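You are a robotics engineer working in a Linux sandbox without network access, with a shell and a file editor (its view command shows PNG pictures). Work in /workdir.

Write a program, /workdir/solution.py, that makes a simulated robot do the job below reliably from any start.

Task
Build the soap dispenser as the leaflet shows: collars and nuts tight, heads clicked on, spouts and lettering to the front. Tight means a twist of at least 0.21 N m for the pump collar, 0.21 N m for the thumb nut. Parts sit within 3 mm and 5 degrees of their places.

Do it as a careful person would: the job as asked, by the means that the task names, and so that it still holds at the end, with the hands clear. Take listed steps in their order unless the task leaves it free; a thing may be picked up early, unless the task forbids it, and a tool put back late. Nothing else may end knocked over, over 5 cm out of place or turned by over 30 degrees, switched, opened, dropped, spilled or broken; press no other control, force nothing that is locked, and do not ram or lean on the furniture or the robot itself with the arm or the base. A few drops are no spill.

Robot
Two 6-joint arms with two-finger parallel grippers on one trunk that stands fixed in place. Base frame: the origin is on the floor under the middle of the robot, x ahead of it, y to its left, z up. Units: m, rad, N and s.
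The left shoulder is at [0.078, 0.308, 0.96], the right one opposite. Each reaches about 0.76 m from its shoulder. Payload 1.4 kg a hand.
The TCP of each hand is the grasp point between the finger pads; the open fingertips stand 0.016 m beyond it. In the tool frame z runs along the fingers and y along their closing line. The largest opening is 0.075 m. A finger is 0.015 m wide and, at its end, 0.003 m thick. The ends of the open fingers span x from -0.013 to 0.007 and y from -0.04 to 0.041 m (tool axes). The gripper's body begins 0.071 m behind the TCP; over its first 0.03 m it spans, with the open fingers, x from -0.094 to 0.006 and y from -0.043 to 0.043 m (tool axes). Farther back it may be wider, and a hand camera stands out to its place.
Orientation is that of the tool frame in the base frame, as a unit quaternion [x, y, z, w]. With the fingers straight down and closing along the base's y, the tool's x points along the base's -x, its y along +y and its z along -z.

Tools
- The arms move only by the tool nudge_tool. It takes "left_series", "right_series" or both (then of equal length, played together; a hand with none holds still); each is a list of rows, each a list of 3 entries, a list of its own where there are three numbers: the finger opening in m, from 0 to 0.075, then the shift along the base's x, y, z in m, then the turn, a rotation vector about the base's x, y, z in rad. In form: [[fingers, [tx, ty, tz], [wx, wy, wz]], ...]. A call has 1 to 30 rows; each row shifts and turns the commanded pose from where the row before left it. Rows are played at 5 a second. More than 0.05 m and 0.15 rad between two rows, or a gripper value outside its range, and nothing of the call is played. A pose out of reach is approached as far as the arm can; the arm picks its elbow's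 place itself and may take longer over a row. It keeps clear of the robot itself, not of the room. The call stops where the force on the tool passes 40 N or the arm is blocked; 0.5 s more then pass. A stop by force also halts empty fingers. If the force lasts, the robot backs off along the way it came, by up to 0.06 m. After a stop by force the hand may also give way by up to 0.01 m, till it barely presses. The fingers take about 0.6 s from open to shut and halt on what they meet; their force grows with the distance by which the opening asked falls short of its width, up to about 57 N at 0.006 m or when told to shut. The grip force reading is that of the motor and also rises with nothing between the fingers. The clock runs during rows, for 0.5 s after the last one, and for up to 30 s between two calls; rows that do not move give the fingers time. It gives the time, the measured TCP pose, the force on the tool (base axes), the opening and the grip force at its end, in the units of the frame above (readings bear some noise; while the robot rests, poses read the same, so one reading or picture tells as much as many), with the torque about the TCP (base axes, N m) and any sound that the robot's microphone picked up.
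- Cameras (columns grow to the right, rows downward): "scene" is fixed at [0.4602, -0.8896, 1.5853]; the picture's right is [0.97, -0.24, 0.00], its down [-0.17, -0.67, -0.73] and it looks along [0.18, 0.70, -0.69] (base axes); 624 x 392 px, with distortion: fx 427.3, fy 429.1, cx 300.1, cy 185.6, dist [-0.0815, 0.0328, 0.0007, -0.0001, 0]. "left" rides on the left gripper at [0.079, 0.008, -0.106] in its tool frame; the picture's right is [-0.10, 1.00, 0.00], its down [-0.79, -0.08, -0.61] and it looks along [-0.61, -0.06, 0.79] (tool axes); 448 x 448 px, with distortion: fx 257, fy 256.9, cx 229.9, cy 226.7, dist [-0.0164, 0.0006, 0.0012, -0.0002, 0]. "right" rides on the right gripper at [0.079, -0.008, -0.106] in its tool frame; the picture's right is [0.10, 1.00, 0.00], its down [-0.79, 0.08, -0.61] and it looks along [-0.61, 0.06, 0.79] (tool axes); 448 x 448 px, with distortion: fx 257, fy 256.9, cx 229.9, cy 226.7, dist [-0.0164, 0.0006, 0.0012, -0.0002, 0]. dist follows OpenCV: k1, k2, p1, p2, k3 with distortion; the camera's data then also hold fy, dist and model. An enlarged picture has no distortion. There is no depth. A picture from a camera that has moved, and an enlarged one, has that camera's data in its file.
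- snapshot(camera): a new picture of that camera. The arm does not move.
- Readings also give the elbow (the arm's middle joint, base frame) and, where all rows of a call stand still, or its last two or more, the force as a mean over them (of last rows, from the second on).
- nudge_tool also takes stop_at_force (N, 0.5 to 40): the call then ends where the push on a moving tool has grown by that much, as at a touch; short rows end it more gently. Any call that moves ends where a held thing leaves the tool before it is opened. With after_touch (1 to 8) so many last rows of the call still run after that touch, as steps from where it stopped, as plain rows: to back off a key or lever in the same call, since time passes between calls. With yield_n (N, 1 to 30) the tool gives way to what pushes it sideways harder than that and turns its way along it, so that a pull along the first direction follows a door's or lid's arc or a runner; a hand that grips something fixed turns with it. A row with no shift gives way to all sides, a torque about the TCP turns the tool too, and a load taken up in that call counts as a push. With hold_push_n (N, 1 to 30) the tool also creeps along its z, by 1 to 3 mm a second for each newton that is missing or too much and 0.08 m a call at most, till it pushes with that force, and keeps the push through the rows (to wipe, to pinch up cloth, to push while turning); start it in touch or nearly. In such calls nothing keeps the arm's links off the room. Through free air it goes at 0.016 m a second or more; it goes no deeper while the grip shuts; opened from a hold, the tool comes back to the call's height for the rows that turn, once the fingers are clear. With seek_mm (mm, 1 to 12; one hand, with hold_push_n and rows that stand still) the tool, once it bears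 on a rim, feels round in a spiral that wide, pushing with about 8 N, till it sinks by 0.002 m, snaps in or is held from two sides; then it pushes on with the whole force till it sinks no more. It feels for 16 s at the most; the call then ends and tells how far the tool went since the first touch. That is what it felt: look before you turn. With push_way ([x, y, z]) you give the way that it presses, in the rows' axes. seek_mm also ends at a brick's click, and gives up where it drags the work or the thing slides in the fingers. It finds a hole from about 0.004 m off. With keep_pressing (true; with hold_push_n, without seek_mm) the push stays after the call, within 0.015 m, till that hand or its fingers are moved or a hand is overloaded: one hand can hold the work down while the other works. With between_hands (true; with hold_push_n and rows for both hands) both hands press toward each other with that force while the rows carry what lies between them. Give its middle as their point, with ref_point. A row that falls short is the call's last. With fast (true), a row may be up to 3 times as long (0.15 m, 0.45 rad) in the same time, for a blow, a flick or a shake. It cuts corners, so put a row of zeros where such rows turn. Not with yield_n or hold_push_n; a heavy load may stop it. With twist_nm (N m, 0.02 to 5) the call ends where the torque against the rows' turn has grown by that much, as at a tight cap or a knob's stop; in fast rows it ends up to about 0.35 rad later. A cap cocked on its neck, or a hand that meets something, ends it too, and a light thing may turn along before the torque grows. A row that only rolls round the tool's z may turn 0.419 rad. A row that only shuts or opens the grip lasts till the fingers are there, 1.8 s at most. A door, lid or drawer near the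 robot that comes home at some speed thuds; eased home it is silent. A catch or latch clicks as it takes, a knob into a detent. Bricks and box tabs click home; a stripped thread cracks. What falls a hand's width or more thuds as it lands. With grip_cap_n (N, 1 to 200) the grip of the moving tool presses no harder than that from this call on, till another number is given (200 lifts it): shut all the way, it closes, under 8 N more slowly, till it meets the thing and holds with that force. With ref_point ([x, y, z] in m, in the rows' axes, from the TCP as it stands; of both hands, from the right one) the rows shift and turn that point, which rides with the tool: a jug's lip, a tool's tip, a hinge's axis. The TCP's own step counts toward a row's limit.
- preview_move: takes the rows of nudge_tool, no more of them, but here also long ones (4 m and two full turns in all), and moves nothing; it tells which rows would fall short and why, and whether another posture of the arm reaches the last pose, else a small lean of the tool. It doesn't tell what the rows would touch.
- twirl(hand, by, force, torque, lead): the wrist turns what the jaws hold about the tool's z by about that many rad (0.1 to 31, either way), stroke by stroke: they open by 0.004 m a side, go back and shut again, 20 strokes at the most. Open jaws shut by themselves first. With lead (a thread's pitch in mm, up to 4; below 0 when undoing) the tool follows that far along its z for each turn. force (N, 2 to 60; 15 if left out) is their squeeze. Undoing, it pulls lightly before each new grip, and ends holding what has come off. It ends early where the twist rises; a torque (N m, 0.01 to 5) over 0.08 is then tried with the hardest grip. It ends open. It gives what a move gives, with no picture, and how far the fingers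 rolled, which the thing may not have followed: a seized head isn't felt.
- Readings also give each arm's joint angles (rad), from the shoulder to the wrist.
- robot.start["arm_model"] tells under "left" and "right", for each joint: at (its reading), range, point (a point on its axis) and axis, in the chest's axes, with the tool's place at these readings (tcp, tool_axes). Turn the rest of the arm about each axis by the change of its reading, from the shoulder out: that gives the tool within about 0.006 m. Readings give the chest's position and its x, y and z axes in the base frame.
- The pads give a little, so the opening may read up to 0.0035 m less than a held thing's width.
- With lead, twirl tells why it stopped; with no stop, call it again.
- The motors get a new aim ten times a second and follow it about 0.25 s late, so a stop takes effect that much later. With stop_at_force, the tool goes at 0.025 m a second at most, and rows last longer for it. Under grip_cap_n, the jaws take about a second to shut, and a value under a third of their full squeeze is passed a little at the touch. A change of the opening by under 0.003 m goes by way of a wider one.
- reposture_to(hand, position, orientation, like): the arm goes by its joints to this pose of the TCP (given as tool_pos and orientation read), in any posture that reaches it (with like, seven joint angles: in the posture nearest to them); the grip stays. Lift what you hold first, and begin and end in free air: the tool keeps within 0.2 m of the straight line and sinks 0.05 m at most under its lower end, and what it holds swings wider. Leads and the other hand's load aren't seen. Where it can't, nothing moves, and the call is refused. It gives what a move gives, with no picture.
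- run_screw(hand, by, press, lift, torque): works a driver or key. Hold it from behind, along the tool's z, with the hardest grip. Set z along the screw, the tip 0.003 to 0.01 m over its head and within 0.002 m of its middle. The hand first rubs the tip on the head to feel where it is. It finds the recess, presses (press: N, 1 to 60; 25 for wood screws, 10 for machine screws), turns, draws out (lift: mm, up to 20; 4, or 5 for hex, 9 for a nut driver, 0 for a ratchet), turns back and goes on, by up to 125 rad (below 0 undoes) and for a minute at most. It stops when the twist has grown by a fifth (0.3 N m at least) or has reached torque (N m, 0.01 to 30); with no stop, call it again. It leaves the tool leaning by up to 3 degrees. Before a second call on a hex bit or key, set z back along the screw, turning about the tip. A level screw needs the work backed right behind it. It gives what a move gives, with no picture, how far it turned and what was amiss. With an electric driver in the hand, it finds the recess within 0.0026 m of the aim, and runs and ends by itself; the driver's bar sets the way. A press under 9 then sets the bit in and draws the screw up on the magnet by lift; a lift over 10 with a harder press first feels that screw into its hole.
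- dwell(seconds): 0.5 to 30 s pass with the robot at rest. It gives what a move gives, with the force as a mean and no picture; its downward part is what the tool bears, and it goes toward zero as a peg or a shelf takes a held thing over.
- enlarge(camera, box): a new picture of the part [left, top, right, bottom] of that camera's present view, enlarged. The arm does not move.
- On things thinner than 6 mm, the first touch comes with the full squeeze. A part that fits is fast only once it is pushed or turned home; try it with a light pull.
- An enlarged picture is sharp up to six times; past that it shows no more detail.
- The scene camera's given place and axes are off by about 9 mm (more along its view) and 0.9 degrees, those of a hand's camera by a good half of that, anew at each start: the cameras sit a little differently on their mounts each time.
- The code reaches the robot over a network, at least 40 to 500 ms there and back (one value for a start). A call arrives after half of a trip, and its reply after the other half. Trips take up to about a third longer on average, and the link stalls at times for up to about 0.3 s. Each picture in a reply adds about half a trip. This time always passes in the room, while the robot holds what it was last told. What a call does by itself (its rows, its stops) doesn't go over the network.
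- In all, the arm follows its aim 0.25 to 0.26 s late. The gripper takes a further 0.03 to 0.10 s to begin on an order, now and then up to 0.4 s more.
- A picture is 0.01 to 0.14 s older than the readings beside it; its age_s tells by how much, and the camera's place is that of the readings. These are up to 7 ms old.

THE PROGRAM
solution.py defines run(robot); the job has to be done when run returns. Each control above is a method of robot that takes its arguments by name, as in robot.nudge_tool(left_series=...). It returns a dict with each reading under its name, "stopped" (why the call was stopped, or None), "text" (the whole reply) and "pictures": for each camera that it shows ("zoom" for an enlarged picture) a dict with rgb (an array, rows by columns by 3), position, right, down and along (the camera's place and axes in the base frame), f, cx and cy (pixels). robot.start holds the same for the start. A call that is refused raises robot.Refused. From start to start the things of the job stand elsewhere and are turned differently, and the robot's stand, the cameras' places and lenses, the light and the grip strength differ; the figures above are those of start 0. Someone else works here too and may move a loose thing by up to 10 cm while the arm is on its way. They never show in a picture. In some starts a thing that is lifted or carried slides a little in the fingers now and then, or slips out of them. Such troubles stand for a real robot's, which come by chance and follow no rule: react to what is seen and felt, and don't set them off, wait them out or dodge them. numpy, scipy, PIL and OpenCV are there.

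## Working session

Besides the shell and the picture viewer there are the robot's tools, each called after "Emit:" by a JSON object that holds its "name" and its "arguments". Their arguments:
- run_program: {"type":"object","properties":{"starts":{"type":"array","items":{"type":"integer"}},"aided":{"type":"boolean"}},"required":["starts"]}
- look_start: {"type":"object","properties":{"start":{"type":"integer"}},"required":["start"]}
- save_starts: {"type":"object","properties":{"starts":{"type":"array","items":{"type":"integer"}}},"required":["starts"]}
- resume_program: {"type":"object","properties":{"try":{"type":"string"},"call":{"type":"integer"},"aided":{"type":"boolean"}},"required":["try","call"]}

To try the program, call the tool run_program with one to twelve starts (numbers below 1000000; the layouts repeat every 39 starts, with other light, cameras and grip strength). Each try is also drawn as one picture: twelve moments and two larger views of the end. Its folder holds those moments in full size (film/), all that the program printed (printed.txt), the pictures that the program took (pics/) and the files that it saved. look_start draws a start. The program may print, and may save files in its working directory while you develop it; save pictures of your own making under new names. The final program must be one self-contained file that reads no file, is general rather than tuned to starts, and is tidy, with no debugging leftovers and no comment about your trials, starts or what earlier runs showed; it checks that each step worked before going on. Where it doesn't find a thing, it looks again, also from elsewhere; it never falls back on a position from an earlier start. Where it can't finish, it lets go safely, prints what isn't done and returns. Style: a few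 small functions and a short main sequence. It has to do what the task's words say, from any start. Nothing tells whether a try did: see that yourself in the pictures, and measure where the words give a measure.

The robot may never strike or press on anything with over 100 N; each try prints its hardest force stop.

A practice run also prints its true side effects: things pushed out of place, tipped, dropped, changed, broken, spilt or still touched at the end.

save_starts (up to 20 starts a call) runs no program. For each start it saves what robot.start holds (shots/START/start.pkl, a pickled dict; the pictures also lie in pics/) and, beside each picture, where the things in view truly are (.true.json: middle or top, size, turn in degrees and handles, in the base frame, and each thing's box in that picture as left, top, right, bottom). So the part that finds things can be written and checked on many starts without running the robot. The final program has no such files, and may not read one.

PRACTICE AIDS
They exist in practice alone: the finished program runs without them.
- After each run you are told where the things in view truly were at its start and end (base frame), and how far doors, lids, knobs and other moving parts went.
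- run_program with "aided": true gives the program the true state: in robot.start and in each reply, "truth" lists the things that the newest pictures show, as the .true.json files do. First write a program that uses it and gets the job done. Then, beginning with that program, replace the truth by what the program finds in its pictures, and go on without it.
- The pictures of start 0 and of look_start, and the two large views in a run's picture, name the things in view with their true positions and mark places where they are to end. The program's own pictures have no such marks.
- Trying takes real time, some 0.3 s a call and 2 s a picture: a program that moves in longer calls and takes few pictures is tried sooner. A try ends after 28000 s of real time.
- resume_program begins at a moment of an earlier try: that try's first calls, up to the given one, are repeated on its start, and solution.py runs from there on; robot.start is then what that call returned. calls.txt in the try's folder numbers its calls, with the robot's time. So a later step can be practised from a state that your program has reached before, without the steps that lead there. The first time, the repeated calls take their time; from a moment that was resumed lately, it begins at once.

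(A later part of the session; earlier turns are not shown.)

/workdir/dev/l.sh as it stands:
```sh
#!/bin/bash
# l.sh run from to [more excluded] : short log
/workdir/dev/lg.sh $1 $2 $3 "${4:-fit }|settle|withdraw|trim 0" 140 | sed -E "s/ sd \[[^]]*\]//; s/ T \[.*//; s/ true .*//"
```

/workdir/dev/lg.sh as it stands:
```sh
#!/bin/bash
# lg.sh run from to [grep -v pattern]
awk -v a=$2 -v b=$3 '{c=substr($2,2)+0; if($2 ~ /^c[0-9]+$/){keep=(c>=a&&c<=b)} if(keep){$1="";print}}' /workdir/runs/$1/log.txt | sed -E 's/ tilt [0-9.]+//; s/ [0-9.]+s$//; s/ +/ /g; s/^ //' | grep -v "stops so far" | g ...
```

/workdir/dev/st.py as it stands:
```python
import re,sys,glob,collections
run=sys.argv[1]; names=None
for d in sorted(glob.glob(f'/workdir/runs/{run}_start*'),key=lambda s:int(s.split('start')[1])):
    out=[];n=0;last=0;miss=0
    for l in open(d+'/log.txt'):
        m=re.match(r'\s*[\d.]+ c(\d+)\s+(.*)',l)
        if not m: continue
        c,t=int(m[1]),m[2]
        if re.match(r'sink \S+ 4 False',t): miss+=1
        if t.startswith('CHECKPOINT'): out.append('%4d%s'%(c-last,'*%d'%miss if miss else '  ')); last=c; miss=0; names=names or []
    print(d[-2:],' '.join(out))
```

Emit:
{"name": "run_program", "arguments": {"starts": [20,21,22,23,24,25,26,27,28,56,57,81], "aided": true}}

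```text
start 20: the program ran to its end; ended at 2963 s after 1475 calls; force stops 0; side effects: none; picture: runs/037_start20/film.png
truly, at the start (base frame, m): dispenser bracket middle [0.424, -0.032, 0.818], turned 141.0 degrees; shampoo plate middle [0.422, 0.344, 0.773], turned -88.0 degrees; shampoo refill middle [0.477, 0.573, 0.774], turned -68.0 degrees; pump insert middle [0.545, -0.223, 0.831], turned -90.0 degrees; conditioner plate middle [0.425, 0.254, 0.773], turned -88.0 degrees; conditioner refill middle [0.624, 0.293, 0.812], turned -164.0 degrees; body wash plate middle [0.418, 0.434, 0.773], turned -88.0 degrees; body wash refill middle [0.645, 0.371, 0.812], turned -58.0 degrees; pump insert middle [0.545, -0.347, 0.831], turned -90.0 degrees; lock bar middle [0.347, 0.341, 0.77], turned -88.0 degrees; pump head middle [0.407, -0.215, 0.768], turned -90.0 degrees; pump collar middle [0.478, -0.285, 0.766], turned -90.0 degrees; pump head middle [0.407, -0.285, 0.768], turned -90.0 degrees; pump collar middle [0.478, -0.355, 0.766], turned -90.0 degrees; pump head middle [0.407, -0.355, 0.768], turned -90.0 degrees; thumb nut middle [0.345, -0.25, 0.765], turned -90.0 degrees
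truly, at the end (base frame, m): dispenser bracket middle [0.423, 0.008, 0.818], turned -99.0 degrees; shampoo plate middle [0.407, 0.079, 0.78], turned -99.0 degrees; shampoo refill middle [0.441, 0.074, 0.817], turned -99.0 degrees; pump insert middle [0.43, 0.008, 0.836], turned -67.0 degrees; conditioner plate middle [0.395, 0.012, 0.78], turned -99.0 degrees; conditioner refill middle [0.43, 0.007, 0.817], turned 81.0 degrees; body wash plate middle [0.385, -0.056, 0.78], turned -99.0 degrees; body wash refill middle [0.419, -0.06, 0.817], turned -99.0 degrees; pump insert middle [0.419, -0.06, 0.836], turned -64.0 degrees; lock bar middle [0.429, 0.008, 0.868], turned 81.0 degrees; pump collar middle [0.419, -0.06, 0.875], turned -65.0 degrees; pump head middle [0.406, -0.058, 0.907], turned -100.0 degrees; pump collar middle [0.43, 0.007, 0.875], turned -64.0 degrees; pump head middle [0.417, 0.01, 0.907], turned -100.0 degrees; pump collar middle [0.441, 0.074, 0.875], turned -55.0 degrees; thumb nut middle [0.41, -0.116, 0.879], turned -54.0 degrees
t 2963 calls 1475 real 4474

start 21: the program ran to its end; ended at 4519 s after 1117 calls; force stops 0; side effects: none; picture: runs/037_start21/film.png
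truly, at the start (base frame, m): dispenser bracket middle [0.5, 0.006, 0.818], turned -91.0 degrees; shampoo plate middle [0.516, 0.358, 0.773], turned -86.0 degrees; shampoo refill middle [0.413, 0.149, 0.812], turned -6.0 degrees; pump insert middle [0.645, -0.223, 0.831], turned -90.0 degrees; conditioner plate middle [0.523, 0.269, 0.773], turned -86.0 degrees; conditioner refill middle [0.624, 0.438, 0.82], turned -152.0 degrees; pump insert middle [0.645, -0.285, 0.831], turned -90.0 degrees; body wash plate middle [0.509, 0.448, 0.773], turned -86.0 degrees; body wash refill middle [0.75, 0.263, 0.812], turned 71.0 degrees; pump insert middle [0.645, -0.347, 0.831], turned -90.0 degrees; lock bar middle [0.441, 0.352, 0.77], turned -86.0 degrees; pump collar middle [0.578, -0.215, 0.766], turned -90.0 degrees; pump head middle [0.507, -0.215, 0.768], turned -90.0 degrees; pump collar middle [0.578, -0.285, 0.766], turned -90.0 degrees; pump head middle [0.507, -0.285, 0.768], turned -90.0 degrees; pump collar middle [0.578, -0.355, 0.766], turned -90.0 degrees
truly, at the end (base frame, m): dispenser bracket middle [0.473, 0.015, 0.818], turned -80.0 degrees; shampoo plate middle [0.436, 0.077, 0.78], turned -80.0 degrees; shampoo refill middle [0.468, 0.083, 0.817], turned -80.0 degrees; pump insert middle [0.647, -0.223, 0.831], turned -90.0 degrees; conditioner plate middle [0.446, 0.011, 0.78], turned -80.0 degrees; conditioner refill middle [0.48, 0.016, 0.817], turned 99.0 degrees; pump insert middle [0.555, 0.105, 0.758], turned 26.0 degrees; body wash plate middle [0.457, -0.056, 0.78], turned -80.0 degrees; body wash refill middle [0.491, -0.051, 0.817], turned 100.0 degrees; pump insert middle [0.646, -0.347, 0.831], turned -90.0 degrees; lock bar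 middle [0.441, 0.353, 0.77], turned -86.0 degrees; pump collar middle [0.579, -0.215, 0.766], turned -90.0 degrees; pump head middle [0.508, -0.215, 0.768], turned -90.0 degrees; pump collar middle [0.579, -0.285, 0.766], turned -90.0 degrees; pump head middle [0.508, -0.285, 0.768], turned -90.0 degrees; pump collar middle [0.579, -0.355, 0.766], turned -90.0 degrees
c469 insert 1: the right arm was stopped in row 3 (right hand): the held thing left the tool; the command
c561 recover: cannot find the insert 1
c651 recover: cannot find the insert 1
c742 recover: cannot find the insert 1
c832 recover: cannot find the insert 1
c928 recover: cannot find the insert 1
c1019 recover: cannot find the insert 1
c1109 recover: cannot find the insert 1
Stopped, as cannot find the insert 1. Not done: insert 1, insert 2, insert 3, collar 1, collar 2, collar 3, lock bar, nut 1, nut 2, head 1, head 2, head 3
t 4518 calls 1117 real 6615

start 22: the program ran to its end; ended at 2675 s after 1556 calls; force stops 0; side effects: none; picture: runs/037_start22/film.png
truly, at the start (base frame, m): dispenser bracket middle [0.514, 0.075, 0.818], turned -86.0 degrees; shampoo plate middle [0.478, 0.375, 0.773], turned -90.0 degrees; shampoo refill middle [0.417, 0.103, 0.812], turned -56.0 degrees; pump insert middle [0.595, -0.173, 0.831], turned -90.0 degrees; conditioner plate middle [0.478, 0.285, 0.773], turned -90.0 degrees; conditioner refill middle [0.58, 0.29, 0.82], turned -168.0 degrees; pump insert middle [0.595, -0.235, 0.831], turned -90.0 degrees; body wash plate middle [0.478, 0.465, 0.773], turned -90.0 degrees; body wash refill middle [0.587, 0.591, 0.812], turned 57.0 degrees; pump insert middle [0.595, -0.297, 0.831], turned -90.0 degrees; lock bar middle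 [0.403, 0.375, 0.77], turned -90.0 degrees; pump collar middle [0.528, -0.165, 0.766], turned -90.0 degrees; pump head middle [0.457, -0.165, 0.768], turned -90.0 degrees; pump collar middle [0.528, -0.235, 0.766], turned -90.0 degrees; pump head middle [0.457, -0.235, 0.768], turned -90.0 degrees; pump collar middle [0.528, -0.305, 0.766], turned -90.0 degrees
truly, at the end (base frame, m): dispenser bracket middle [0.41, 0.039, 0.818], turned -88.0 degrees; shampoo plate middle [0.381, 0.106, 0.78], turned -88.0 degrees; shampoo refill middle [0.414, 0.107, 0.817], turned -88.0 degrees; pump insert middle [0.417, 0.039, 0.836], turned -59.0 degrees; conditioner refill middle [0.416, 0.039, 0.817], turned 92.0 degrees; body wash plate middle [0.385, -0.031, 0.78], turned -88.0 degrees; body wash refill middle [0.418, -0.029, 0.817], turned -89.0 degrees; pump insert middle [0.418, -0.029, 0.836], turned -59.0 degrees; lock bar middle [0.416, 0.04, 0.868], turned 92.0 degrees; pump collar middle [0.416, 0.039, 0.875], turned -62.0 degrees; pump head middle [0.402, 0.107, 0.908], turned -90.0 degrees; pump collar middle [0.418, -0.029, 0.875], turned -78.0 degrees; pump head middle [0.404, 0.039, 0.907], turned -90.0 degrees; pump collar middle [0.414, 0.107, 0.875], turned -60.0 degrees; pump head middle [0.405, -0.03, 0.907], turned -88.0 degrees; thumb nut middle [0.413, 0.163, 0.879], turned -78.0 degrees
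t 2675 calls 1556 real 4321

start 23: the program ran to its end; ended at 2417 s after 1445 calls; force stops 0; side effects: none; picture: runs/037_start23/film.png
truly, at the start (base frame, m): dispenser bracket middle [0.41, -0.135, 0.818], turned 94.0 degrees; shampoo refill middle [0.55, -0.157, 0.812], turned -173.0 degrees; pump insert middle [0.595, -0.373, 0.831], turned -90.0 degrees; conditioner plate middle [0.468, 0.081, 0.773], turned -89.0 degrees; conditioner refill middle [0.666, 0.175, 0.812], turned 42.0 degrees; pump insert middle [0.595, -0.435, 0.831], turned -90.0 degrees; body wash plate middle [0.466, 0.261, 0.773], turned -89.0 degrees; body wash refill middle [0.526, 0.4, 0.812], turned -36.0 degrees; pump insert middle [0.595, -0.497, 0.831], turned -90.0 degrees; lock bar middle [0.392, 0.17, 0.77], turned -89.0 degrees; pump collar middle [0.528, -0.365, 0.766], turned -90.0 degrees; pump head middle [0.457, -0.365, 0.768], turned -90.0 degrees; pump collar middle [0.528, -0.435, 0.766], turned -90.0 degrees; pump head middle [0.457, -0.435, 0.768], turned -90.0 degrees; pump collar middle [0.528, -0.505, 0.766], turned -90.0 degrees; pump head middle [0.457, -0.505, 0.768], turned -90.0 degrees
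truly, at the end (base frame, m): dispenser bracket middle [0.377, -0.122, 0.818], turned -97.0 degrees; shampoo refill middle [0.392, -0.055, 0.817], turned -97.0 degrees; pump insert middle [0.375, -0.19, 0.836], turned -67.0 degrees; conditioner plate middle [0.349, -0.119, 0.78], turned -97.0 degrees; conditioner refill middle [0.384, -0.123, 0.817], turned 83.0 degrees; pump insert middle [0.383, -0.122, 0.836], turned -52.0 degrees; body wash plate middle [0.341, -0.187, 0.78], turned -96.0 degrees; body wash refill middle [0.375, -0.19, 0.817], turned -98.0 degrees; lock bar middle [0.382, -0.122, 0.868], turned -97.0 degrees; pump collar middle [0.375, -0.19, 0.875], turned -80.0 degrees; pump head middle [0.362, -0.188, 0.907], turned -97.0 degrees; pump collar middle [0.384, -0.123, 0.875], turned -82.0 degrees; pump head middle [0.37, -0.12, 0.907], turned -97.0 degrees; pump collar middle [0.392, -0.055, 0.875], turned -65.0 degrees; pump head middle [0.379, -0.054, 0.907], turned -97.0 degrees; thumb nut middle [0.368, -0.246, 0.879], turned -82.0 degrees
t 2417 calls 1445 real 3983

start 24: the program ran to its end; ended at 1873 s after 1068 calls; force stops 0; side effects: none; picture: runs/037_start24/film.png
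truly, at the start (base frame, m): dispenser bracket middle [0.51, -0.094, 0.818], turned -89.0 degrees; shampoo plate middle [0.57, 0.22, 0.773], turned -87.0 degrees; shampoo refill middle [0.423, 0.029, 0.812], turned -88.0 degrees; pump insert middle [0.645, -0.323, 0.831], turned -90.0 degrees; conditioner plate middle [0.575, 0.13, 0.773], turned -87.0 degrees; conditioner refill middle [0.759, 0.285, 0.774], turned -179.0 degrees; pump insert middle [0.645, -0.385, 0.831], turned -90.0 degrees; body wash plate middle [0.564, 0.31, 0.773], turned -87.0 degrees; body wash refill middle [0.584, 0.439, 0.771], turned -153.0 degrees; pump insert middle [0.645, -0.447, 0.831], turned -90.0 degrees; lock bar middle [0.495, 0.215, 0.77], turned -87.0 degrees; pump collar middle [0.578, -0.315, 0.766], turned -90.0 degrees; pump head middle [0.507, -0.315, 0.768], turned -90.0 degrees; pump collar middle [0.578, -0.385, 0.766], turned -90.0 degrees; pump head middle [0.507, -0.385, 0.768], turned -90.0 degrees; pump collar middle [0.578, -0.455, 0.766], turned -90.0 degrees
truly, at the end (base frame, m): dispenser bracket middle [0.469, -0.099, 0.818], turned -106.0 degrees; shampoo plate middle [0.461, -0.027, 0.78], turned -106.0 degrees; shampoo refill middle [0.493, -0.035, 0.817], turned -106.0 degrees; pump insert middle [0.493, -0.035, 0.836], turned -64.0 degrees; conditioner plate middle [0.442, -0.092, 0.78], turned -106.0 degrees; conditioner refill middle [0.475, -0.101, 0.817], turned -106.0 degrees; pump insert middle [0.476, -0.101, 0.836], turned -62.0 degrees; body wash plate middle [0.424, -0.158, 0.78], turned -105.0 degrees; body wash refill middle [0.457, -0.166, 0.817], turned 74.0 degrees; pump insert middle [0.457, -0.166, 0.836], turned -61.0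 degrees; lock bar middle [0.495, 0.215, 0.77], turned -87.0 degrees; pump collar middle [0.457, -0.166, 0.875], turned -91.0 degrees; pump head middle [0.507, -0.315, 0.768], turned -90.0 degrees; pump collar middle [0.475, -0.101, 0.875], turned -70.0 degrees; pump head middle [0.507, -0.385, 0.768], turned -90.0 degrees; pump collar middle [0.493, -0.035, 0.875], turned -84.0 degrees
c274 orange refill: the orange refill is not where it should be
c403 purple refill: the purple refill is not where it should be
c989 lock bar: no grip brings the lock bar to its place
c1000 lock bar: no grip brings the lock bar to its place
c1010 lock bar: no grip brings the lock bar to its place
c1020 lock bar: no grip brings the lock bar to its place
c1030 lock bar: no grip brings the lock bar to its place
c1040 lock bar: no grip brings the lock bar to its place
c1050 lock bar: no grip brings the lock bar to its place
c1060 lock bar: no grip brings the lock bar to its place
Stopped, as no grip brings the lock bar to its place. Not done: lock bar, nut 1, nut 2, head 1, head 2, head 3
t 1873 calls 1068 real 2814

start 25: the program ran to its end; ended at 2342 s after 1439 calls; force stops 0; side effects: none; picture: runs/037_start25/film.png
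truly, at the start (base frame, m): dispenser bracket middle [0.375, -0.084, 0.818], turned -106.0 degrees; shampoo plate middle [0.378, 0.225, 0.773], turned -90.0 degrees; shampoo refill middle [0.586, 0.201, 0.812], turned 143.0 degrees; pump insert middle [0.495, -0.323, 0.831], turned -90.0 degrees; conditioner plate middle [0.378, 0.135, 0.773], turned -90.0 degrees; conditioner refill middle [0.585, 0.266, 0.771], turned -116.0 degrees; pump insert middle [0.495, -0.385, 0.831], turned -90.0 degrees; body wash plate middle [0.378, 0.315, 0.773], turned -90.0 degrees; body wash refill middle [0.546, 0.091, 0.812], turned -69.0 degrees; lock bar middle [0.303, 0.225, 0.77], turned -90.0 degrees; pump collar middle [0.428, -0.315, 0.766], turned -90.0 degrees; pump head middle [0.357, -0.315, 0.768], turned -90.0 degrees; pump collar middle [0.428, -0.385, 0.766], turned -90.0 degrees; pump head middle [0.357, -0.385, 0.768], turned -90.0 degrees; pump collar middle [0.428, -0.455, 0.766], turned -90.0 degrees; pump head middle [0.357, -0.455, 0.768], turned -90.0 degrees
truly, at the end (base frame, m): dispenser bracket middle [0.375, -0.084, 0.818], turned -106.0 degrees; shampoo plate middle [0.367, -0.012, 0.78], turned -105.0 degrees; shampoo refill middle [0.4, -0.02, 0.817], turned 74.0 degrees; pump insert middle [0.4, -0.02, 0.836], turned -46.0 degrees; conditioner plate middle [0.348, -0.077, 0.78], turned -106.0 degrees; conditioner refill middle [0.382, -0.086, 0.817], turned -106.0 degrees; pump insert middle [0.382, -0.086, 0.836], turned -43.0 degrees; body wash plate middle [0.33, -0.142, 0.78], turned -106.0 degrees; body wash refill middle [0.363, -0.151, 0.817], turned -107.0 degrees; pump insert middle [0.363, -0.151, 0.836], turned -45.0 degrees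; lock bar middle [0.381, -0.086, 0.868], turned -106.0 degrees; pump collar middle [0.363, -0.151, 0.875], turned -69.0 degrees; pump head middle [0.35, -0.147, 0.907], turned -106.0 degrees; pump collar middle [0.382, -0.086, 0.875], turned -67.0 degrees; pump head middle [0.387, -0.016, 0.907], turned -107.0 degrees; pump collar middle [0.4, -0.02, 0.875], turned -58.0 degrees
c983 nut 1: the nut 1 is not where it should be
c1007 nut 1: the nut 1 is not where it should be
t 2342 calls 1439 real 3893

start 26: the program ran to its end; ended at 2666 s after 1590 calls; force stops 0; side effects: none; picture: runs/037_start26/film.png
truly, at the start (base frame, m): dispenser bracket middle [0.427, -0.09, 0.818], turned 30.0 degrees; shampoo plate middle [0.428, 0.275, 0.773], turned -90.0 degrees; shampoo refill middle [0.556, 0.508, 0.774], turned -93.0 degrees; pump insert middle [0.545, -0.273, 0.831], turned -90.0 degrees; conditioner plate middle [0.428, 0.185, 0.773], turned -90.0 degrees; conditioner refill middle [0.549, 0.3, 0.82], turned -151.0 degrees; pump insert middle [0.545, -0.335, 0.831], turned -90.0 degrees; body wash plate middle [0.428, 0.365, 0.773], turned -90.0 degrees; body wash refill middle [0.661, 0.269, 0.812], turned 70.0 degrees; pump insert middle [0.545, -0.397, 0.831], turned -90.0 degrees; lock bar middle [0.353, 0.275, 0.77], turned -90.0 degrees; pump collar middle [0.478, -0.265, 0.766], turned -90.0 degrees; pump head middle [0.407, -0.265, 0.768], turned -90.0 degrees; pump collar middle [0.478, -0.335, 0.766], turned -90.0 degrees; pump head middle [0.407, -0.335, 0.768], turned -90.0 degrees; pump collar middle [0.478, -0.405, 0.766], turned -90.0 degrees
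truly, at the end (base frame, m): dispenser bracket middle [0.39, -0.05, 0.818], turned -84.0 degrees; shampoo plate middle [0.354, 0.014, 0.78], turned -83.0 degrees; shampoo refill middle [0.388, 0.019, 0.817], turned -84.0 degrees; conditioner plate middle [0.362, -0.053, 0.78], turned -83.0 degrees; conditioner refill middle [0.396, -0.049, 0.817], turned 96.0 degrees; pump insert middle [0.404, -0.117, 0.836], turned -66.0 degrees; body wash plate middle [0.369, -0.121, 0.78], turned -84.0 degrees; body wash refill middle [0.404, -0.117, 0.817], turned 96.0 degrees; pump insert middle [0.397, -0.049, 0.836], turned -37.0 degrees; lock bar middle [0.395, -0.049, 0.868], turned -84.0 degrees; pump collar middle [0.404, -0.117, 0.875], turned -87.0 degrees; pump head middle [0.391, -0.118, 0.908], turned -84.0 degrees; pump collar middle [0.396, -0.049, 0.875], turned -65.0 degrees; pump head middle [0.376, 0.017, 0.908], turned -84.0 degrees; pump collar middle [0.388, 0.019, 0.875], turned -45.0 degrees; pump head middle [0.384, -0.05, 0.908], turned -83.0 degrees
c619 collar 1: the collar 1 is not where it should be
c685 collar 1: the collar 1 has come down beside its seat
t 2666 calls 1590 real 4289

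start 27: the program ran to its end; ended at 2455 s after 1546 calls; force stops 0; side effects: none; picture: runs/037_start27/film.png
truly, at the start (base frame, m): dispenser bracket middle [0.418, -0.098, 0.818], turned -157.0 degrees; shampoo plate middle [0.428, 0.221, 0.773], turned -91.0 degrees; shampoo refill middle [0.616, 0.228, 0.812], turned 144.0 degrees; pump insert middle [0.545, -0.323, 0.831], turned -90.0 degrees; conditioner plate middle [0.426, 0.131, 0.773], turned -91.0 degrees; conditioner refill middle [0.607, 0.442, 0.774], turned 34.0 degrees; pump insert middle [0.545, -0.385, 0.831], turned -90.0 degrees; body wash plate middle [0.429, 0.311, 0.773], turned -91.0 degrees; body wash refill middle [0.545, 0.095, 0.82], turned -160.0 degrees; pump insert middle [0.545, -0.447, 0.831], turned -90.0 degrees; lock bar middle [0.353, 0.222, 0.77], turned -91.0 degrees; pump collar middle [0.478, -0.315, 0.766], turned -90.0 degrees; pump head middle [0.407, -0.315, 0.768], turned -90.0 degrees; pump collar middle [0.478, -0.385, 0.766], turned -90.0 degrees; pump head middle [0.407, -0.385, 0.768], turned -90.0 degrees; pump collar middle [0.478, -0.455, 0.766], turned -90.0 degrees
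truly, at the end (base frame, m): dispenser bracket middle [0.38, -0.074, 0.818], turned -95.0 degrees; shampoo plate middle [0.358, -0.004, 0.78], turned -95.0 degrees; shampoo refill middle [0.391, -0.006, 0.817], turned 85.0 degrees; pump insert middle [0.386, -0.074, 0.836], turned -51.0 degrees; conditioner plate middle [0.352, -0.071, 0.78], turned -95.0 degrees; conditioner refill middle [0.386, -0.074, 0.817], turned -95.0 degrees; pump insert middle [0.391, -0.006, 0.836], turned -29.0 degrees; body wash plate middle [0.346, -0.139, 0.78], turned -95.0 degrees; body wash refill middle [0.381, -0.141, 0.817], turned 85.0 degrees; pump insert middle [0.381, -0.141, 0.836], turned -51.0 degrees; lock bar middle [0.385, -0.073, 0.868], turned -95.0 degrees; pump collar middle [0.381, -0.141, 0.875], turned -71.0 degrees; pump head middle [0.373, -0.073, 0.907], turned -95.0 degrees; pump collar middle [0.386, -0.074, 0.875], turned -59.0 degrees; pump head middle [0.378, -0.005, 0.907], turned -94.0 degrees; pump collar middle [0.391, -0.006, 0.875], turned -56.0 degrees
c964 lock bar: the lock bar is not where it should be
c1152 nut 1: the nut 1 is not where it should be
c1200 nut 2: the nut 2 is not where it should be
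t 2455 calls 1546 real 4134

start 28: the program ran to its end; ended at 488 s after 299 calls; force stops 0; side effects: none; picture: runs/037_start28/film.png
truly, at the start (base frame, m): dispenser bracket middle [0.59, -0.088, 0.818], turned -88.0 degrees; shampoo plate middle [0.525, 0.23, 0.773], turned -93.0 degrees; shampoo refill middle [0.446, -0.034, 0.812], turned -17.0 degrees; pump insert middle [0.645, -0.323, 0.831], turned -90.0 degrees; conditioner plate middle [0.521, 0.14, 0.773], turned -93.0 degrees; conditioner refill middle [0.762, 0.15, 0.812], turned 24.0 degrees; pump insert middle [0.645, -0.385, 0.831], turned -90.0 degrees; body wash plate middle [0.529, 0.32, 0.773], turned -93.0 degrees; body wash refill middle [0.599, 0.452, 0.771], turned -159.0 degrees; pump insert middle [0.645, -0.447, 0.831], turned -90.0 degrees; lock bar middle [0.45, 0.234, 0.77], turned -93.0 degrees; pump collar middle [0.578, -0.315, 0.766], turned -90.0 degrees; pump head middle [0.507, -0.315, 0.768], turned -90.0 degrees; pump collar middle [0.578, -0.385, 0.766], turned -90.0 degrees; pump head middle [0.507, -0.385, 0.768], turned -90.0 degrees; pump collar middle [0.578, -0.455, 0.766], turned -90.0 degrees
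truly, at the end (base frame, m): dispenser bracket middle [0.456, -0.075, 0.818], turned -93.0 degrees; shampoo plate middle [0.525, 0.23, 0.773], turned -93.0 degrees; shampoo refill middle [0.447, 0.46, 0.812], turned 30.0 degrees; pump insert middle [0.645, -0.323, 0.831], turned -90.0 degrees; conditioner plate middle [0.521, 0.14, 0.773], turned -93.0 degrees; conditioner refill middle [0.762, 0.15, 0.812], turned 24.0 degrees; pump insert middle [0.645, -0.385, 0.831], turned -90.0 degrees; body wash plate middle [0.524, 0.42, 0.752], turned -171.0 degrees; body wash refill middle [0.599, 0.452, 0.771], turned -159.0 degrees; pump insert middle [0.645, -0.447, 0.831], turned -90.0 degrees; lock bar middle [0.45, 0.234, 0.77], turned -93.0 degrees; pump collar middle [0.578, -0.315, 0.766], turned -90.0 degrees; pump head middle [0.507, -0.315, 0.768], turned -90.0 degrees; pump collar middle [0.578, -0.385, 0.766], turned -90.0 degrees; pump head middle [0.507, -0.385, 0.768], turned -90.0 degrees; pump collar middle [0.578, -0.455, 0.766], turned -90.0 degrees
c221 orange plate: the orange plate sticks 5 mm above its seat
c230 orange plate: no grip brings the orange plate to its place
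c237 orange plate: no grip brings the orange plate to its place
c244 orange plate: no grip brings the orange plate to its place
c251 orange plate: no grip brings the orange plate to its place
c271 orange plate: no grip brings the orange plate to its place
c281 orange plate: no grip brings the orange plate to its place
c291 orange plate: no grip brings the orange plate to its place
Stopped, as no grip brings the orange plate to its place. Not done: orange plate, purple plate, green plate, orange refill, purple refill, green refill, insert 1, insert 2, insert 3, collar 1, collar 2, collar 3, lock bar, nut 1, nut 2, head 1, head 2, head 3
t 488 calls 299 real 719

start 56: the program ran to its end; ended at 1991 s after 1229 calls; force stops 0; side effects: sd bar is still touched; picture: runs/037_start56/film.png
truly, at the start (base frame, m): dispenser bracket middle [0.372, -0.148, 0.818], turned -171.0 degrees; shampoo plate middle [0.378, 0.175, 0.773], turned -90.0 degrees; shampoo refill middle [0.516, 0.412, 0.771], turned -6.0 degrees; pump insert middle [0.495, -0.373, 0.831], turned -90.0 degrees; conditioner plate middle [0.378, 0.085, 0.773], turned -90.0 degrees; conditioner refill middle [0.435, -0.019, 0.812], turned -19.0 degrees; pump insert middle [0.495, -0.435, 0.831], turned -90.0 degrees; body wash plate middle [0.378, 0.265, 0.773], turned -90.0 degrees; body wash refill middle [0.302, -0.031, 0.812], turned 72.0 degrees; pump insert middle [0.495, -0.497, 0.831], turned -90.0 degrees; lock bar middle [0.303, 0.175, 0.77], turned -90.0 degrees; pump collar middle [0.428, -0.365, 0.766], turned -90.0 degrees; pump head middle [0.357, -0.365, 0.768], turned -90.0 degrees; pump collar middle [0.428, -0.435, 0.766], turned -90.0 degrees; pump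 head middle [0.357, -0.435, 0.768], turned -90.0 degrees; pump collar middle [0.428, -0.505, 0.766], turned -90.0 degrees
truly, at the end (base frame, m): dispenser bracket middle [0.389, -0.149, 0.818], turned -87.0 degrees; shampoo plate middle [0.358, -0.083, 0.78], turned -86.0 degrees; shampoo refill middle [0.392, -0.081, 0.817], turned -88.0 degrees; pump insert middle [0.399, -0.216, 0.836], turned -57.0 degrees; conditioner plate middle [0.361, -0.151, 0.78], turned -87.0 degrees; conditioner refill middle [0.396, -0.149, 0.817], turned -88.0 degrees; pump insert middle [0.392, -0.081, 0.836], turned -40.0 degrees; body wash plate middle [0.365, -0.218, 0.78], turned -87.0 degrees; body wash refill middle [0.399, -0.216, 0.817], turned 93.0 degrees; pump insert middle [0.396, -0.149, 0.836], turned -52.0 degrees; lock bar middle [0.278, -0.438, 1.056], turned -179.0 degrees; pump collar middle [0.399, -0.216, 0.875], turned -81.0 degrees; pump head middle [0.357, -0.365, 0.768], turned -90.0 degrees; pump collar middle [0.396, -0.149, 0.875], turned -74.0 degrees; pump head middle [0.357, -0.435, 0.768], turned -90.0 degrees; pump collar middle [0.392, -0.081, 0.875], turned -70.0 degrees
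c1169 lock bar: the lock bar sticks 11 mm above its seat
c1180 lock bar: no grip brings the lock bar to its place
c1187 lock bar: no grip brings the lock bar to its place
c1194 lock bar: no grip brings the lock bar to its place
c1201 lock bar: no grip brings the lock bar to its place
c1208 lock bar: no grip brings the lock bar to its place
c1215 lock bar: no grip brings the lock bar to its place
c1222 lock bar: no grip brings the lock bar to its place
Stopped, as no grip brings the lock bar to its place. Not done: lock bar, nut 1, nut 2, head 1, head 2, head 3
t 1991 calls 1229 real 3202

start 57: the program ran to its end; ended at 1790 s after 1061 calls; force stops 0; side effects: sd bar is still touched; picture: runs/037_start57/film.png
truly, at the start (base frame, m): dispenser bracket middle [0.414, -0.134, 0.818], turned -92.0 degrees; shampoo plate middle [0.378, 0.175, 0.773], turned -90.0 degrees; shampoo refill middle [0.501, 0.404, 0.812], turned -124.0 degrees; pump insert middle [0.495, -0.373, 0.831], turned -90.0 degrees; conditioner plate middle [0.378, 0.085, 0.773], turned -90.0 degrees; conditioner refill middle [0.583, 0.133, 0.812], turned -157.0 degrees; pump insert middle [0.495, -0.435, 0.831], turned -90.0 degrees; body wash plate middle [0.378, 0.265, 0.773], turned -90.0 degrees; body wash refill middle [0.278, -0.014, 0.812], turned 169.0 degrees; pump insert middle [0.495, -0.497, 0.831], turned -90.0 degrees; lock bar middle [0.303, 0.175, 0.77], turned -90.0 degrees; pump collar middle [0.428, -0.365, 0.766], turned -90.0 degrees; pump head middle [0.357, -0.365, 0.768], turned -90.0 degrees; pump collar middle [0.428, -0.435, 0.766], turned -90.0 degrees; pump head middle [0.357, -0.435, 0.768], turned -90.0 degrees; pump collar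 middle [0.428, -0.505, 0.766], turned -90.0 degrees
truly, at the end (base frame, m): dispenser bracket middle [0.414, -0.134, 0.818], turned -92.0 degrees; shampoo plate middle [0.389, -0.066, 0.78], turned -92.0 degrees; shampoo refill middle [0.423, -0.066, 0.817], turned 87.0 degrees; pump insert middle [0.418, -0.202, 0.836], turned -62.0 degrees; conditioner plate middle [0.386, -0.132, 0.78], turned -93.0 degrees; conditioner refill middle [0.421, -0.134, 0.817], turned -92.0 degrees; pump insert middle [0.421, -0.134, 0.836], turned -52.0 degrees; body wash plate middle [0.384, -0.201, 0.78], turned -92.0 degrees; body wash refill middle [0.418, -0.202, 0.817], turned -92.0 degrees; pump insert middle [0.424, -0.067, 0.836], turned -49.0 degrees; lock bar middle [0.282, -0.438, 1.049], turned -177.0 degrees; pump collar middle [0.418, -0.202, 0.875], turned -90.0 degrees; pump head middle [0.357, -0.365, 0.768], turned -90.0 degrees; pump collar middle [0.421, -0.134, 0.875], turned -79.0 degrees; pump head middle [0.357, -0.435, 0.768], turned -90.0 degrees; pump collar middle [0.423, -0.066, 0.875], turned -82.0 degrees
c891 lock bar: the lock bar sticks 11 mm above its seat
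c1008 lock bar: the lock bar sticks 12 mm above its seat
c1019 lock bar: no grip brings the lock bar to its place
c1026 lock bar: no grip brings the lock bar to its place
c1033 lock bar: no grip brings the lock bar to its place
c1040 lock bar: no grip brings the lock bar to its place
c1047 lock bar: no grip brings the lock bar to its place
c1054 lock bar: no grip brings the lock bar to its place
Stopped, as no grip brings the lock bar to its place. Not done: lock bar, nut 1, nut 2, head 1, head 2, head 3
t 1790 calls 1061 real 2913

start 81: the program ran to its end; ended at 2357 s after 1498 calls; force stops 0; side effects: none; picture: runs/037_start81/film.png
truly, at the start (base frame, m): dispenser bracket middle [0.511, -0.041, 0.818], turned -118.0 degrees; shampoo plate middle [0.484, 0.282, 0.773], turned -86.0 degrees; shampoo refill middle [0.599, 0.517, 0.771], turned 150.0 degrees; pump insert middle [0.595, -0.273, 0.831], turned -90.0 degrees; conditioner plate middle [0.49, 0.192, 0.773], turned -86.0 degrees; conditioner refill middle [0.68, 0.386, 0.774], turned -171.0 degrees; pump insert middle [0.595, -0.335, 0.831], turned -90.0 degrees; body wash plate middle [0.478, 0.372, 0.773], turned -86.0 degrees; body wash refill middle [0.536, 0.21, 0.82], turned 123.0 degrees; pump insert middle [0.595, -0.397, 0.831], turned -90.0 degrees; lock bar middle [0.41, 0.277, 0.77], turned -86.0 degrees; pump collar middle [0.528, -0.265, 0.766], turned -90.0 degrees; pump head middle [0.457, -0.265, 0.768], turned -90.0 degrees; pump collar middle [0.528, -0.335, 0.766], turned -90.0 degrees; pump head middle [0.457, -0.335, 0.768], turned -90.0 degrees; pump collar middle [0.528, -0.405, 0.766], turned -90.0 degrees
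truly, at the end (base frame, m): dispenser bracket middle [0.402, -0.014, 0.818], turned -93.0 degrees; shampoo plate middle [0.377, 0.056, 0.78], turned -92.0 degrees; shampoo refill middle [0.411, 0.054, 0.817], turned 87.0 degrees; conditioner plate middle [0.374, -0.012, 0.78], turned -93.0 degrees; conditioner refill middle [0.408, -0.014, 0.817], turned 87.0 degrees; pump insert middle [0.408, -0.014, 0.836], turned -52.0 degrees; body wash plate middle [0.371, -0.081, 0.78], turned -93.0 degrees; body wash refill middle [0.405, -0.082, 0.817], turned 87.0 degrees; pump insert middle [0.405, -0.081, 0.836], turned -47.0 degrees; lock bar middle [0.407, -0.014, 0.868], turned -93.0 degrees; pump collar middle [0.408, -0.014, 0.875], turned -59.0 degrees; pump head middle [0.392, -0.081, 0.907], turned -92.0 degrees; pump collar middle [0.405, -0.082, 0.875], turned -80.0 degrees; pump head middle [0.395, -0.014, 0.907], turned -93.0 degrees; pump collar middle [0.411, 0.054, 0.875], turned -60.0 degrees; pump head middle [0.399, 0.055, 0.908], turned -93.0 degrees
c715 collar 2: the collar 2 is not where it should be
t 2357 calls 1498 real 3853
```

```bash
cd /workdir; cp -r src src_037; python3 dev/st.py 037; dev/l.sh 037_start56 1060 1181 | grep -v "grip" | cut -c1-130 | tail -42
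```

```text
20   79     54     44     50     49     48     43     92     59     40     53    117     97     96     80    167    128     65     51     55      8  
21   84     31     43     50     50     60     60     69    670  
22   79     45     58*1   43     54     48     53     53     50     43     48    163*1  101    121*1   73    170    157     65     69     55      8  
23   73     94     57     42     42     55     45     42     40     48     48     91     92     97     91    172    157     56     46     49      8  
24   84     33     39     63*1   52     91    118     58     43     42     48    120    100     98     79  
25   71     22     42     41     46     50     68     46     46     53     58     91    103     99     70    175    195     55     49     51      8  
26   86     50     38     43     66     72     44     81     51     41     44    193*1   91     98     66    169    164     53     50     82      8  
27   89     62     35     38     46     50     87     40     43     44     48     95     96     98    106    212    184     61     54     50      8  
28   85     47    167*1
56   84     82    162*1   43     47     69     39     76     45     47     51     94    126*2   90    174*1
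57   84     22     49     42     57*1   39     38     43     51     45     46     89     94    101    261*2
81   63     27     43     45     55     41     83     70     49     47     48    140*1  153     98     61    157    152     59     43     56      8  
c1061 trim 2 (-1.76 1.48 -0.50 | 0.20 0.39 0.44) -> (-0.35 0.01 -0.81 | 0.11 0.04 0.21)
c1064 enter right
c1066 post_observer right
c1069 SEAT lock bar True (-5.3 -1.2 53.6 | -0.5 1.6 -1.4)
c1072 trim 3 (5.21 1.45 -4.62 | 0.56 -1.55 1.44) -> (-0.23 -0.28 -3.29 | 0.36 -0.17 0.87)
c1077 SEAT lock bar True (-3.2 -1.4 25.8 | -0.4 1.0 -0.2)
c1083 trim 6 (3.84 1.75 0.35 | 0.68 -1.55 0.17) -> (0.75 -0.30 2.45 | 0.20 -0.16 0.01)
c1087 SEAT lock bar True (-0.6 -0.2 24.6 | 0.2 -0.0 0.0)
c1093 trim 6 (1.08 0.36 1.59 | -0.08 -0.36 -0.02) -> (0.55 0.09 1.60 | 0.21 -0.10 0.29)
c1097 SEAT lock bar True (-0.2 -0.4 25.1 | 0.2 -0.1 -0.2)
c1100 trim 3 (0.71 0.63 1.10 | 0.00 -0.32 0.20) -> (0.45 0.35 1.65 | -0.05 -0.08 0.22)
c1104 SEAT lock bar True (-0.4 0.3 25.0 | 0.4 -0.1 -0.1)
c1105 trim 1 (0.97 -0.10 1.17 | -0.20 -0.35 0.09) -> (0.74 0.23 1.81 | -0.13 -0.09 0.16)
c1109 SEAT lock bar True (-0.4 0.4 25.1 | 0.4 -0.1 -0.1)
c1110 trim 1 (0.98 -0.22 1.13 | -0.20 -0.39 0.10) -> (0.63 0.12 1.78 | -0.13 -0.13 0.18)
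c1114 SEAT lock bar True (-0.4 0.5 25.0 | 0.4 -0.1 -0.1)
c1120 sink 7.8 4 True 6 moved (-0.90 -0.52 -8.21 | -0.51 0.99 -0.12) F [-3.7, -1.9, 1.6]
c1120 push_home
c1126 sink 16.9 2 False 5 moved (-0.41 0.40 0.31 | 0.09 0.07 0.10) F [-2.1, -1.6, 6.3]
c1130 SEAT lock bar True (1.2 -0.8 12.7 | -5.5 -0.7 0.3)
c1138 sink 16.5 4 False 7 moved (-0.64 1.14 -0.17 | -0.17 0.27 0.24) F [-5.9, -2.5, 7.0]
c1142 SEAT lock bar True (1.8 -0.0 12.9 | -5.6 -0.6 0.5)
c1151 sink 16.9 6 False 8 moved (-0.66 -0.24 -0.18 | -0.19 0.33 0.02) F [-5.3, -0.5, 8.8]
c1155 SEAT lock bar True (1.7 -0.2 11.3 | -5.2 -0.4 0.6)
c1165 sink 15.8 8 False 9 moved (-0.35 -0.36 -1.11 | -0.32 1.14 -0.10) F [-4.7, -1.1, 10.5]
c1169 SEAT lock bar True (1.7 -0.1 10.9 | -5.0 0.6 0.5)
c1169 TROUBLE in push_home the lock bar sticks 11 mm above its seat
c1169 FAILED lock bar : the lock bar sticks 11 mm above its seat
c1169 recover
c1177 check_bracket
c1180 recover
```

```bash
cd /workdir; dev/l.sh 037_start28 168 232 | grep -v "grip" | cut -c1-140 | tail -32; dev/l.sh 037_start21 450 482 xxx | cut -c1-150 | head -30
```

```text
c171 sink 8.7 4 True 7 moved (-0.12 0.97 -9.14 | 0.16 0.06 0.28) F [-2.4, 4.4, 6.1]
c171 push_home
c177 sink 10.6 2 False 5 moved (-0.65 -0.09 -1.33 | 0.04 -0.18 0.30) F [-2.8, 4.7, 7.0]
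c179 SEAT orange plate True (1.0 -0.3 6.0 | -0.3 -1.6 0.2)
c187 sink 10.7 4 False 7 moved (-1.97 -1.05 -2.05 | 0.31 -0.17 -0.08) F [-3.1, 5.6, 10.0]
c189 SEAT orange plate True (0.8 -1.4 5.1 | 0.6 -1.7 0.6)
c203 sink 11.1 6 False 13 moved (-2.07 -1.78 -3.63 | 0.76 -0.45 -0.18) F [-3.9, 4.2, 10.9]
c205 SEAT orange plate True (0.9 -1.6 4.7 | 0.5 -1.7 0.6)
c219 sink 11.8 8 False 13 moved (-2.54 -2.20 -3.98 | 1.41 -0.89 -0.19) F [-2.8, 5.7, 12.6]
c221 SEAT orange plate True (0.7 -1.6 4.5 | 0.9 -1.8 0.7)
c221 TROUBLE in push_home the orange plate sticks 5 mm above its seat
c221 FAILED orange plate : the orange plate sticks 5 mm above its seat
c221 recover
c227 check_bracket
c230 recover
c450 fit r insert 1 OK sc 0.43 tint 0.96 n 233 sur 2.4 moved (-4.05 -0.04 -1.54 | 0.10 -0.23 0.66) truth [-3.1 13.3 -0.2]
c452 fit r insert 1 OK sc 0.35 tint 1.00 n 233 sur 2.2 moved (-0.05 -1.78 -0.72 | 0.02 0.08 -0.15) truth [-2.6 11.9 -0.3]
c455 trim 3 (-2.42 -1.93 -3.69 | 0.02 0.37 -0.35) -> (0.69 -0.28 1.87 | 0.56 -0.60 0.22)
c456 grip 0.0 -> 10.8 54N
c458 fit r insert 1 OK sc 0.38 tint 0.57 n 193 sur 6.7 moved (5.19 -1.84 0.29 | -0.76 -0.35 0.04) truth [-5.2 12.5 0.4]
c458 enter right
c460 fit r insert 1 OK sc 0.34 tint 0.64 n 195 sur 0.3 moved (0.28 0.25 -0.04 | 0.09 -0.05 0.02) truth [-10.5 2. 1.6]
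c460 post_observer right
c462 fit l bracket OK sc 0.30 tint 0.92 n 454 sur 1.3 moved (0.21 -0.41 0.37 | 0.00 -0.21 -0.31) truth [-7.5 5.5 1. ]
c462 fit l green refill OK sc 0.26 tint 0.97 n 71 sur 1.4 moved (0.11 -0.24 -0.67 | 0.05 -0.00 0.02) truth [-8.8 4.4 0. ]
c462 fit l green plate OK sc 0.28 tint 0.90 n 58 sur 1.2 moved (-0.21 -0.02 0.07 | -0.02 0.07 0.08) truth [-9.4 4.7 -0.1]
c462 fit l insert 1 BAD sc 0.18 tint 1.00 n 97 sur 0.7 moved (0.00 0.00 0.00 | 0.00 0.00 0.00) truth [-10.3 1.9 1.6]
c463 fit r bracket OK sc 0.27 tint 1.00 n 51 sur 1.0 moved (-0.07 -2.28 -0.47 | -0.22 0.05 -0.11) truth [-7.2 5.1 0.9]
c463 fit r green refill OK sc 0.40 tint 0.67 n 37 sur 0.3 moved (0.03 0.13 -0.01 | -0.11 0.00 -0.06) truth [-8.8 4.5 0.2]
c463 fit r green plate BAD none moved (0.00 0.00 0.00 | 0.00 0.00 0.00) truth [-9.3 4.5 -0.1]
c463 fit r insert 1 OK sc 0.33 tint 0.60 n 119 sur 0.3 moved (-0.01 -0.01 -0.06 | -0.02 0.07 -0.00) truth [-10.7 2.6 2.6]
c463 SEAT insert 1 True (-2.5 6.9 129.4 | 0.3 0.3 0.6)
c464 trim 1 (3.58 -6.38 -8.96 | -0.21 -0.36 -0.62) -> (-0.26 -1.49 -3.14 | 0.83 -0.21 -1.09)
c466 fit l green refill BAD sc 0.07 tint 0.97 n 162 sur 4.3 moved (0.00 0.00 0.00 | 0.00 0.00 0.00) truth [-12.8 2.5 -0.8]
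c466 fit l green plate OK sc 0.42 tint 1.00 n 79 sur 0.1 moved (0.15 -0.07 0.06 | -0.02 0.02 0.01) truth [-9.2 4.5 -0.1]
c466 fit l insert 1 BAD sc 0.23 tint 1.00 n 146 sur 3.8 moved (0.00 0.00 0.00 | 0.00 0.00 0.00) truth [-9.9 10.2 -1.2]
c467 fit r green refill OK sc 0.32 tint 1.00 n 79 sur 6.6 moved (-0.79 4.77 1.23 | 0.35 -0.05 0.27) truth [-13. 3. -0.7]
c467 fit r green plate BAD none moved (0.00 0.00 0.00 | 0.00 0.00 0.00) truth [-9.4 5. -0.1]
c467 fit r insert 1 BAD sc 0.19 tint 0.88 n 215 sur 10.6 moved (0.00 0.00 0.00 | 0.00 0.00 0.00) truth [-8.5 8.1 -2.4]
c467 SEAT insert 1 False (36.9 13.9 94.3 | 3.9 -7.8 -0.8)
c468 SLID insert 1
c468 fit r insert 1 OK sc 0.31 tint 0.89 n 190 sur 1.9 moved (-18.87 -10.33 0.69 | -5.10 9.13 0.61) truth [-15.2 3.1 -4.1]
c469 STOPPED stopped in row 3 (right hand): the held thing left the tool; the commanded pose is now the measured one
c469 > heard: thud
c469 > stopped in row 3 (right hand): the held thing left the tool; the commanded pose is now the measured one
```

```bash
cd /workdir; wc -l src/*.py; cat src/z_main.py
```

```text
   172 src/a_geom.py
   275 src/b_shape.py
   280 src/c_see.py
   331 src/d_arm.py
   199 src/e_cell.py
   251 src/f_move.py
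   102 src/g_plan.py
   256 src/h_hand.py
    92 src/i_screw.py
   201 src/j_clear.py
   113 src/z_main.py
  2272 total


# ---------------------------------------------------------------- the job

def install(cell, thing):
    seat = cell.seats[thing]
    if not seat.holds(thing):
        goals, rise = seat.pose() @ thing.shape.turns, seat.clear + .018
        if thing.parent not in cell.arms:
            clear_way(cell, thing, goals, rise)
        if not thing.parent:
            rake(cell, thing)
        arm, goal = bring(cell, thing, goals, rise)
        thing.local = thing.local @ inv(goal) @ seat.pose()
        push_home(cell, enter(cell, arm, seat, snap_on if thing in cell.heads else slip_in), seat)
    if not seat.holds(thing):
        raise Trouble(f'the {thing.name} is not in its seat')
    if seat.lead:
        screw_down(cell, thing, seat)


def withdraw(cell, arm):
    """Takes a hand out of whatever it was doing; it keeps only a part that it carries."""
    arm.settle()
    if not arm.held:
        arm.grip(max(arm.opening, arm.width + .012))
    for _ in range(6):
        step = shift(.03 * UP) @ arm.pose() if arm.held else backed_off(arm.pose(), .03)
        if clearance(laden_balls(arm), arm.pose()[None], bodies_of(cell.known(arm.held))) > .02 or arm.slack(step) < 0:
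            break
        arm.slide(step)
    arm.settle()


def check_bracket(cell):
    """Measures the bracket from afar, as it may have been pushed; tells whether it is seen."""
    cell.bracket.loosen(doubt(8, .2, .1, 5))
    return any(view_from(cell, arm, centre(cell.bracket), .36, 0, 20) and cell.look(arm, cell.bracket, margin=.04, least=.24)[0]
               for arm in sorted(cell.arms, key=lambda arm: arm.held is not None))


def lose(cell, thing):
    cell.missing[thing] = np.minimum(centre(thing), [np.inf, np.inf, TABLE + .07])
    thing.forget()
    if thing is cell.bracket and any(refill.parent is thing for refill in cell.refills):
        thing.shape.core = thing.shape.core[abs(thing.shape.core[:, Y]) > .097]


def find_again(cell, thing):
    place = cell.missing[thing]
    arms = sorted(cell.arms, key=lambda arm: (arm.held is not None, np.linalg.norm(place - arm.base)))
    if not any(search_near(cell, arm, thing, place, .12) for arm in arms):
        comb(cell, [thing], table_lookouts(cell, place), on_table(cell))
    del cell.missing[thing]


def recover(cell, suspects, wanted, keep):
    """Frees the hands after a step went wrong, and finds again what has slipped from them or may have moved."""
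    for arm in cell.arms:
        withdraw(cell, arm)
        if arm.held and arm.width < EMPTY:
            lose(cell, arm.held)
            arm.held = None
    for thing in suspects:
        if thing and thing.placed() and thing is not cell.bracket and thing.parent not in cell.arms:
            lose(cell, thing)
    if cell.bracket.placed() and not check_bracket(cell):
        lose(cell, cell.bracket)
    for thing in sorted(cell.missing, key=lambda thing: thing is not cell.bracket):
        find_again(cell, thing)
    for arm in cell.arms:
        if arm.held and not (keep and arm.held in wanted):
            park(cell, arm.held)
    if wanted and cell.bar.parent is not cell.bracket and misplacement(spot_of(cell.bracket), best_spot(cell)) > 1.3:
        make_room(cell)


def persist(cell, step, *things):
    """Does a step, and after trouble recovers and goes on with it from where things then are."""
    trouble, stands = None, all(thing.shape.rests[0][Z, Z] > .9 for thing in things)
    for count in range(8):
        try:
            if trouble:
                suspects = [getattr(trouble, 'thing', None), *(thing for thing in things if not thing.parent)]
                recover(cell, suspects, things, keep=count % (2 if stands else 5) > 0)
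            return step(cell, *things)
        except cell.troubles as problem:
            trouble = problem
    raise trouble


def clear_hands(cell):
    for arm in cell.arms:
        with contextlib.suppress(*cell.troubles):
            withdraw(cell, arm)
            if arm.held and arm.width > EMPTY:
                park(cell, arm.held)
        with contextlib.suppress(*cell.troubles):
            go(cell, arm, home(arm))


def run(robot):
    cell = Cell(robot)
    parts = list(cell.seats)
    try:
        persist(cell, survey)
        persist(cell, make_room)
        while parts:
            persist(cell, install, parts[0])
            del parts[0]
    except cell.troubles as trouble:
        print(f'Stopped, as {trouble}. Not done:', ', '.join(part.name for part in parts))
    clear_hands(cell)
```

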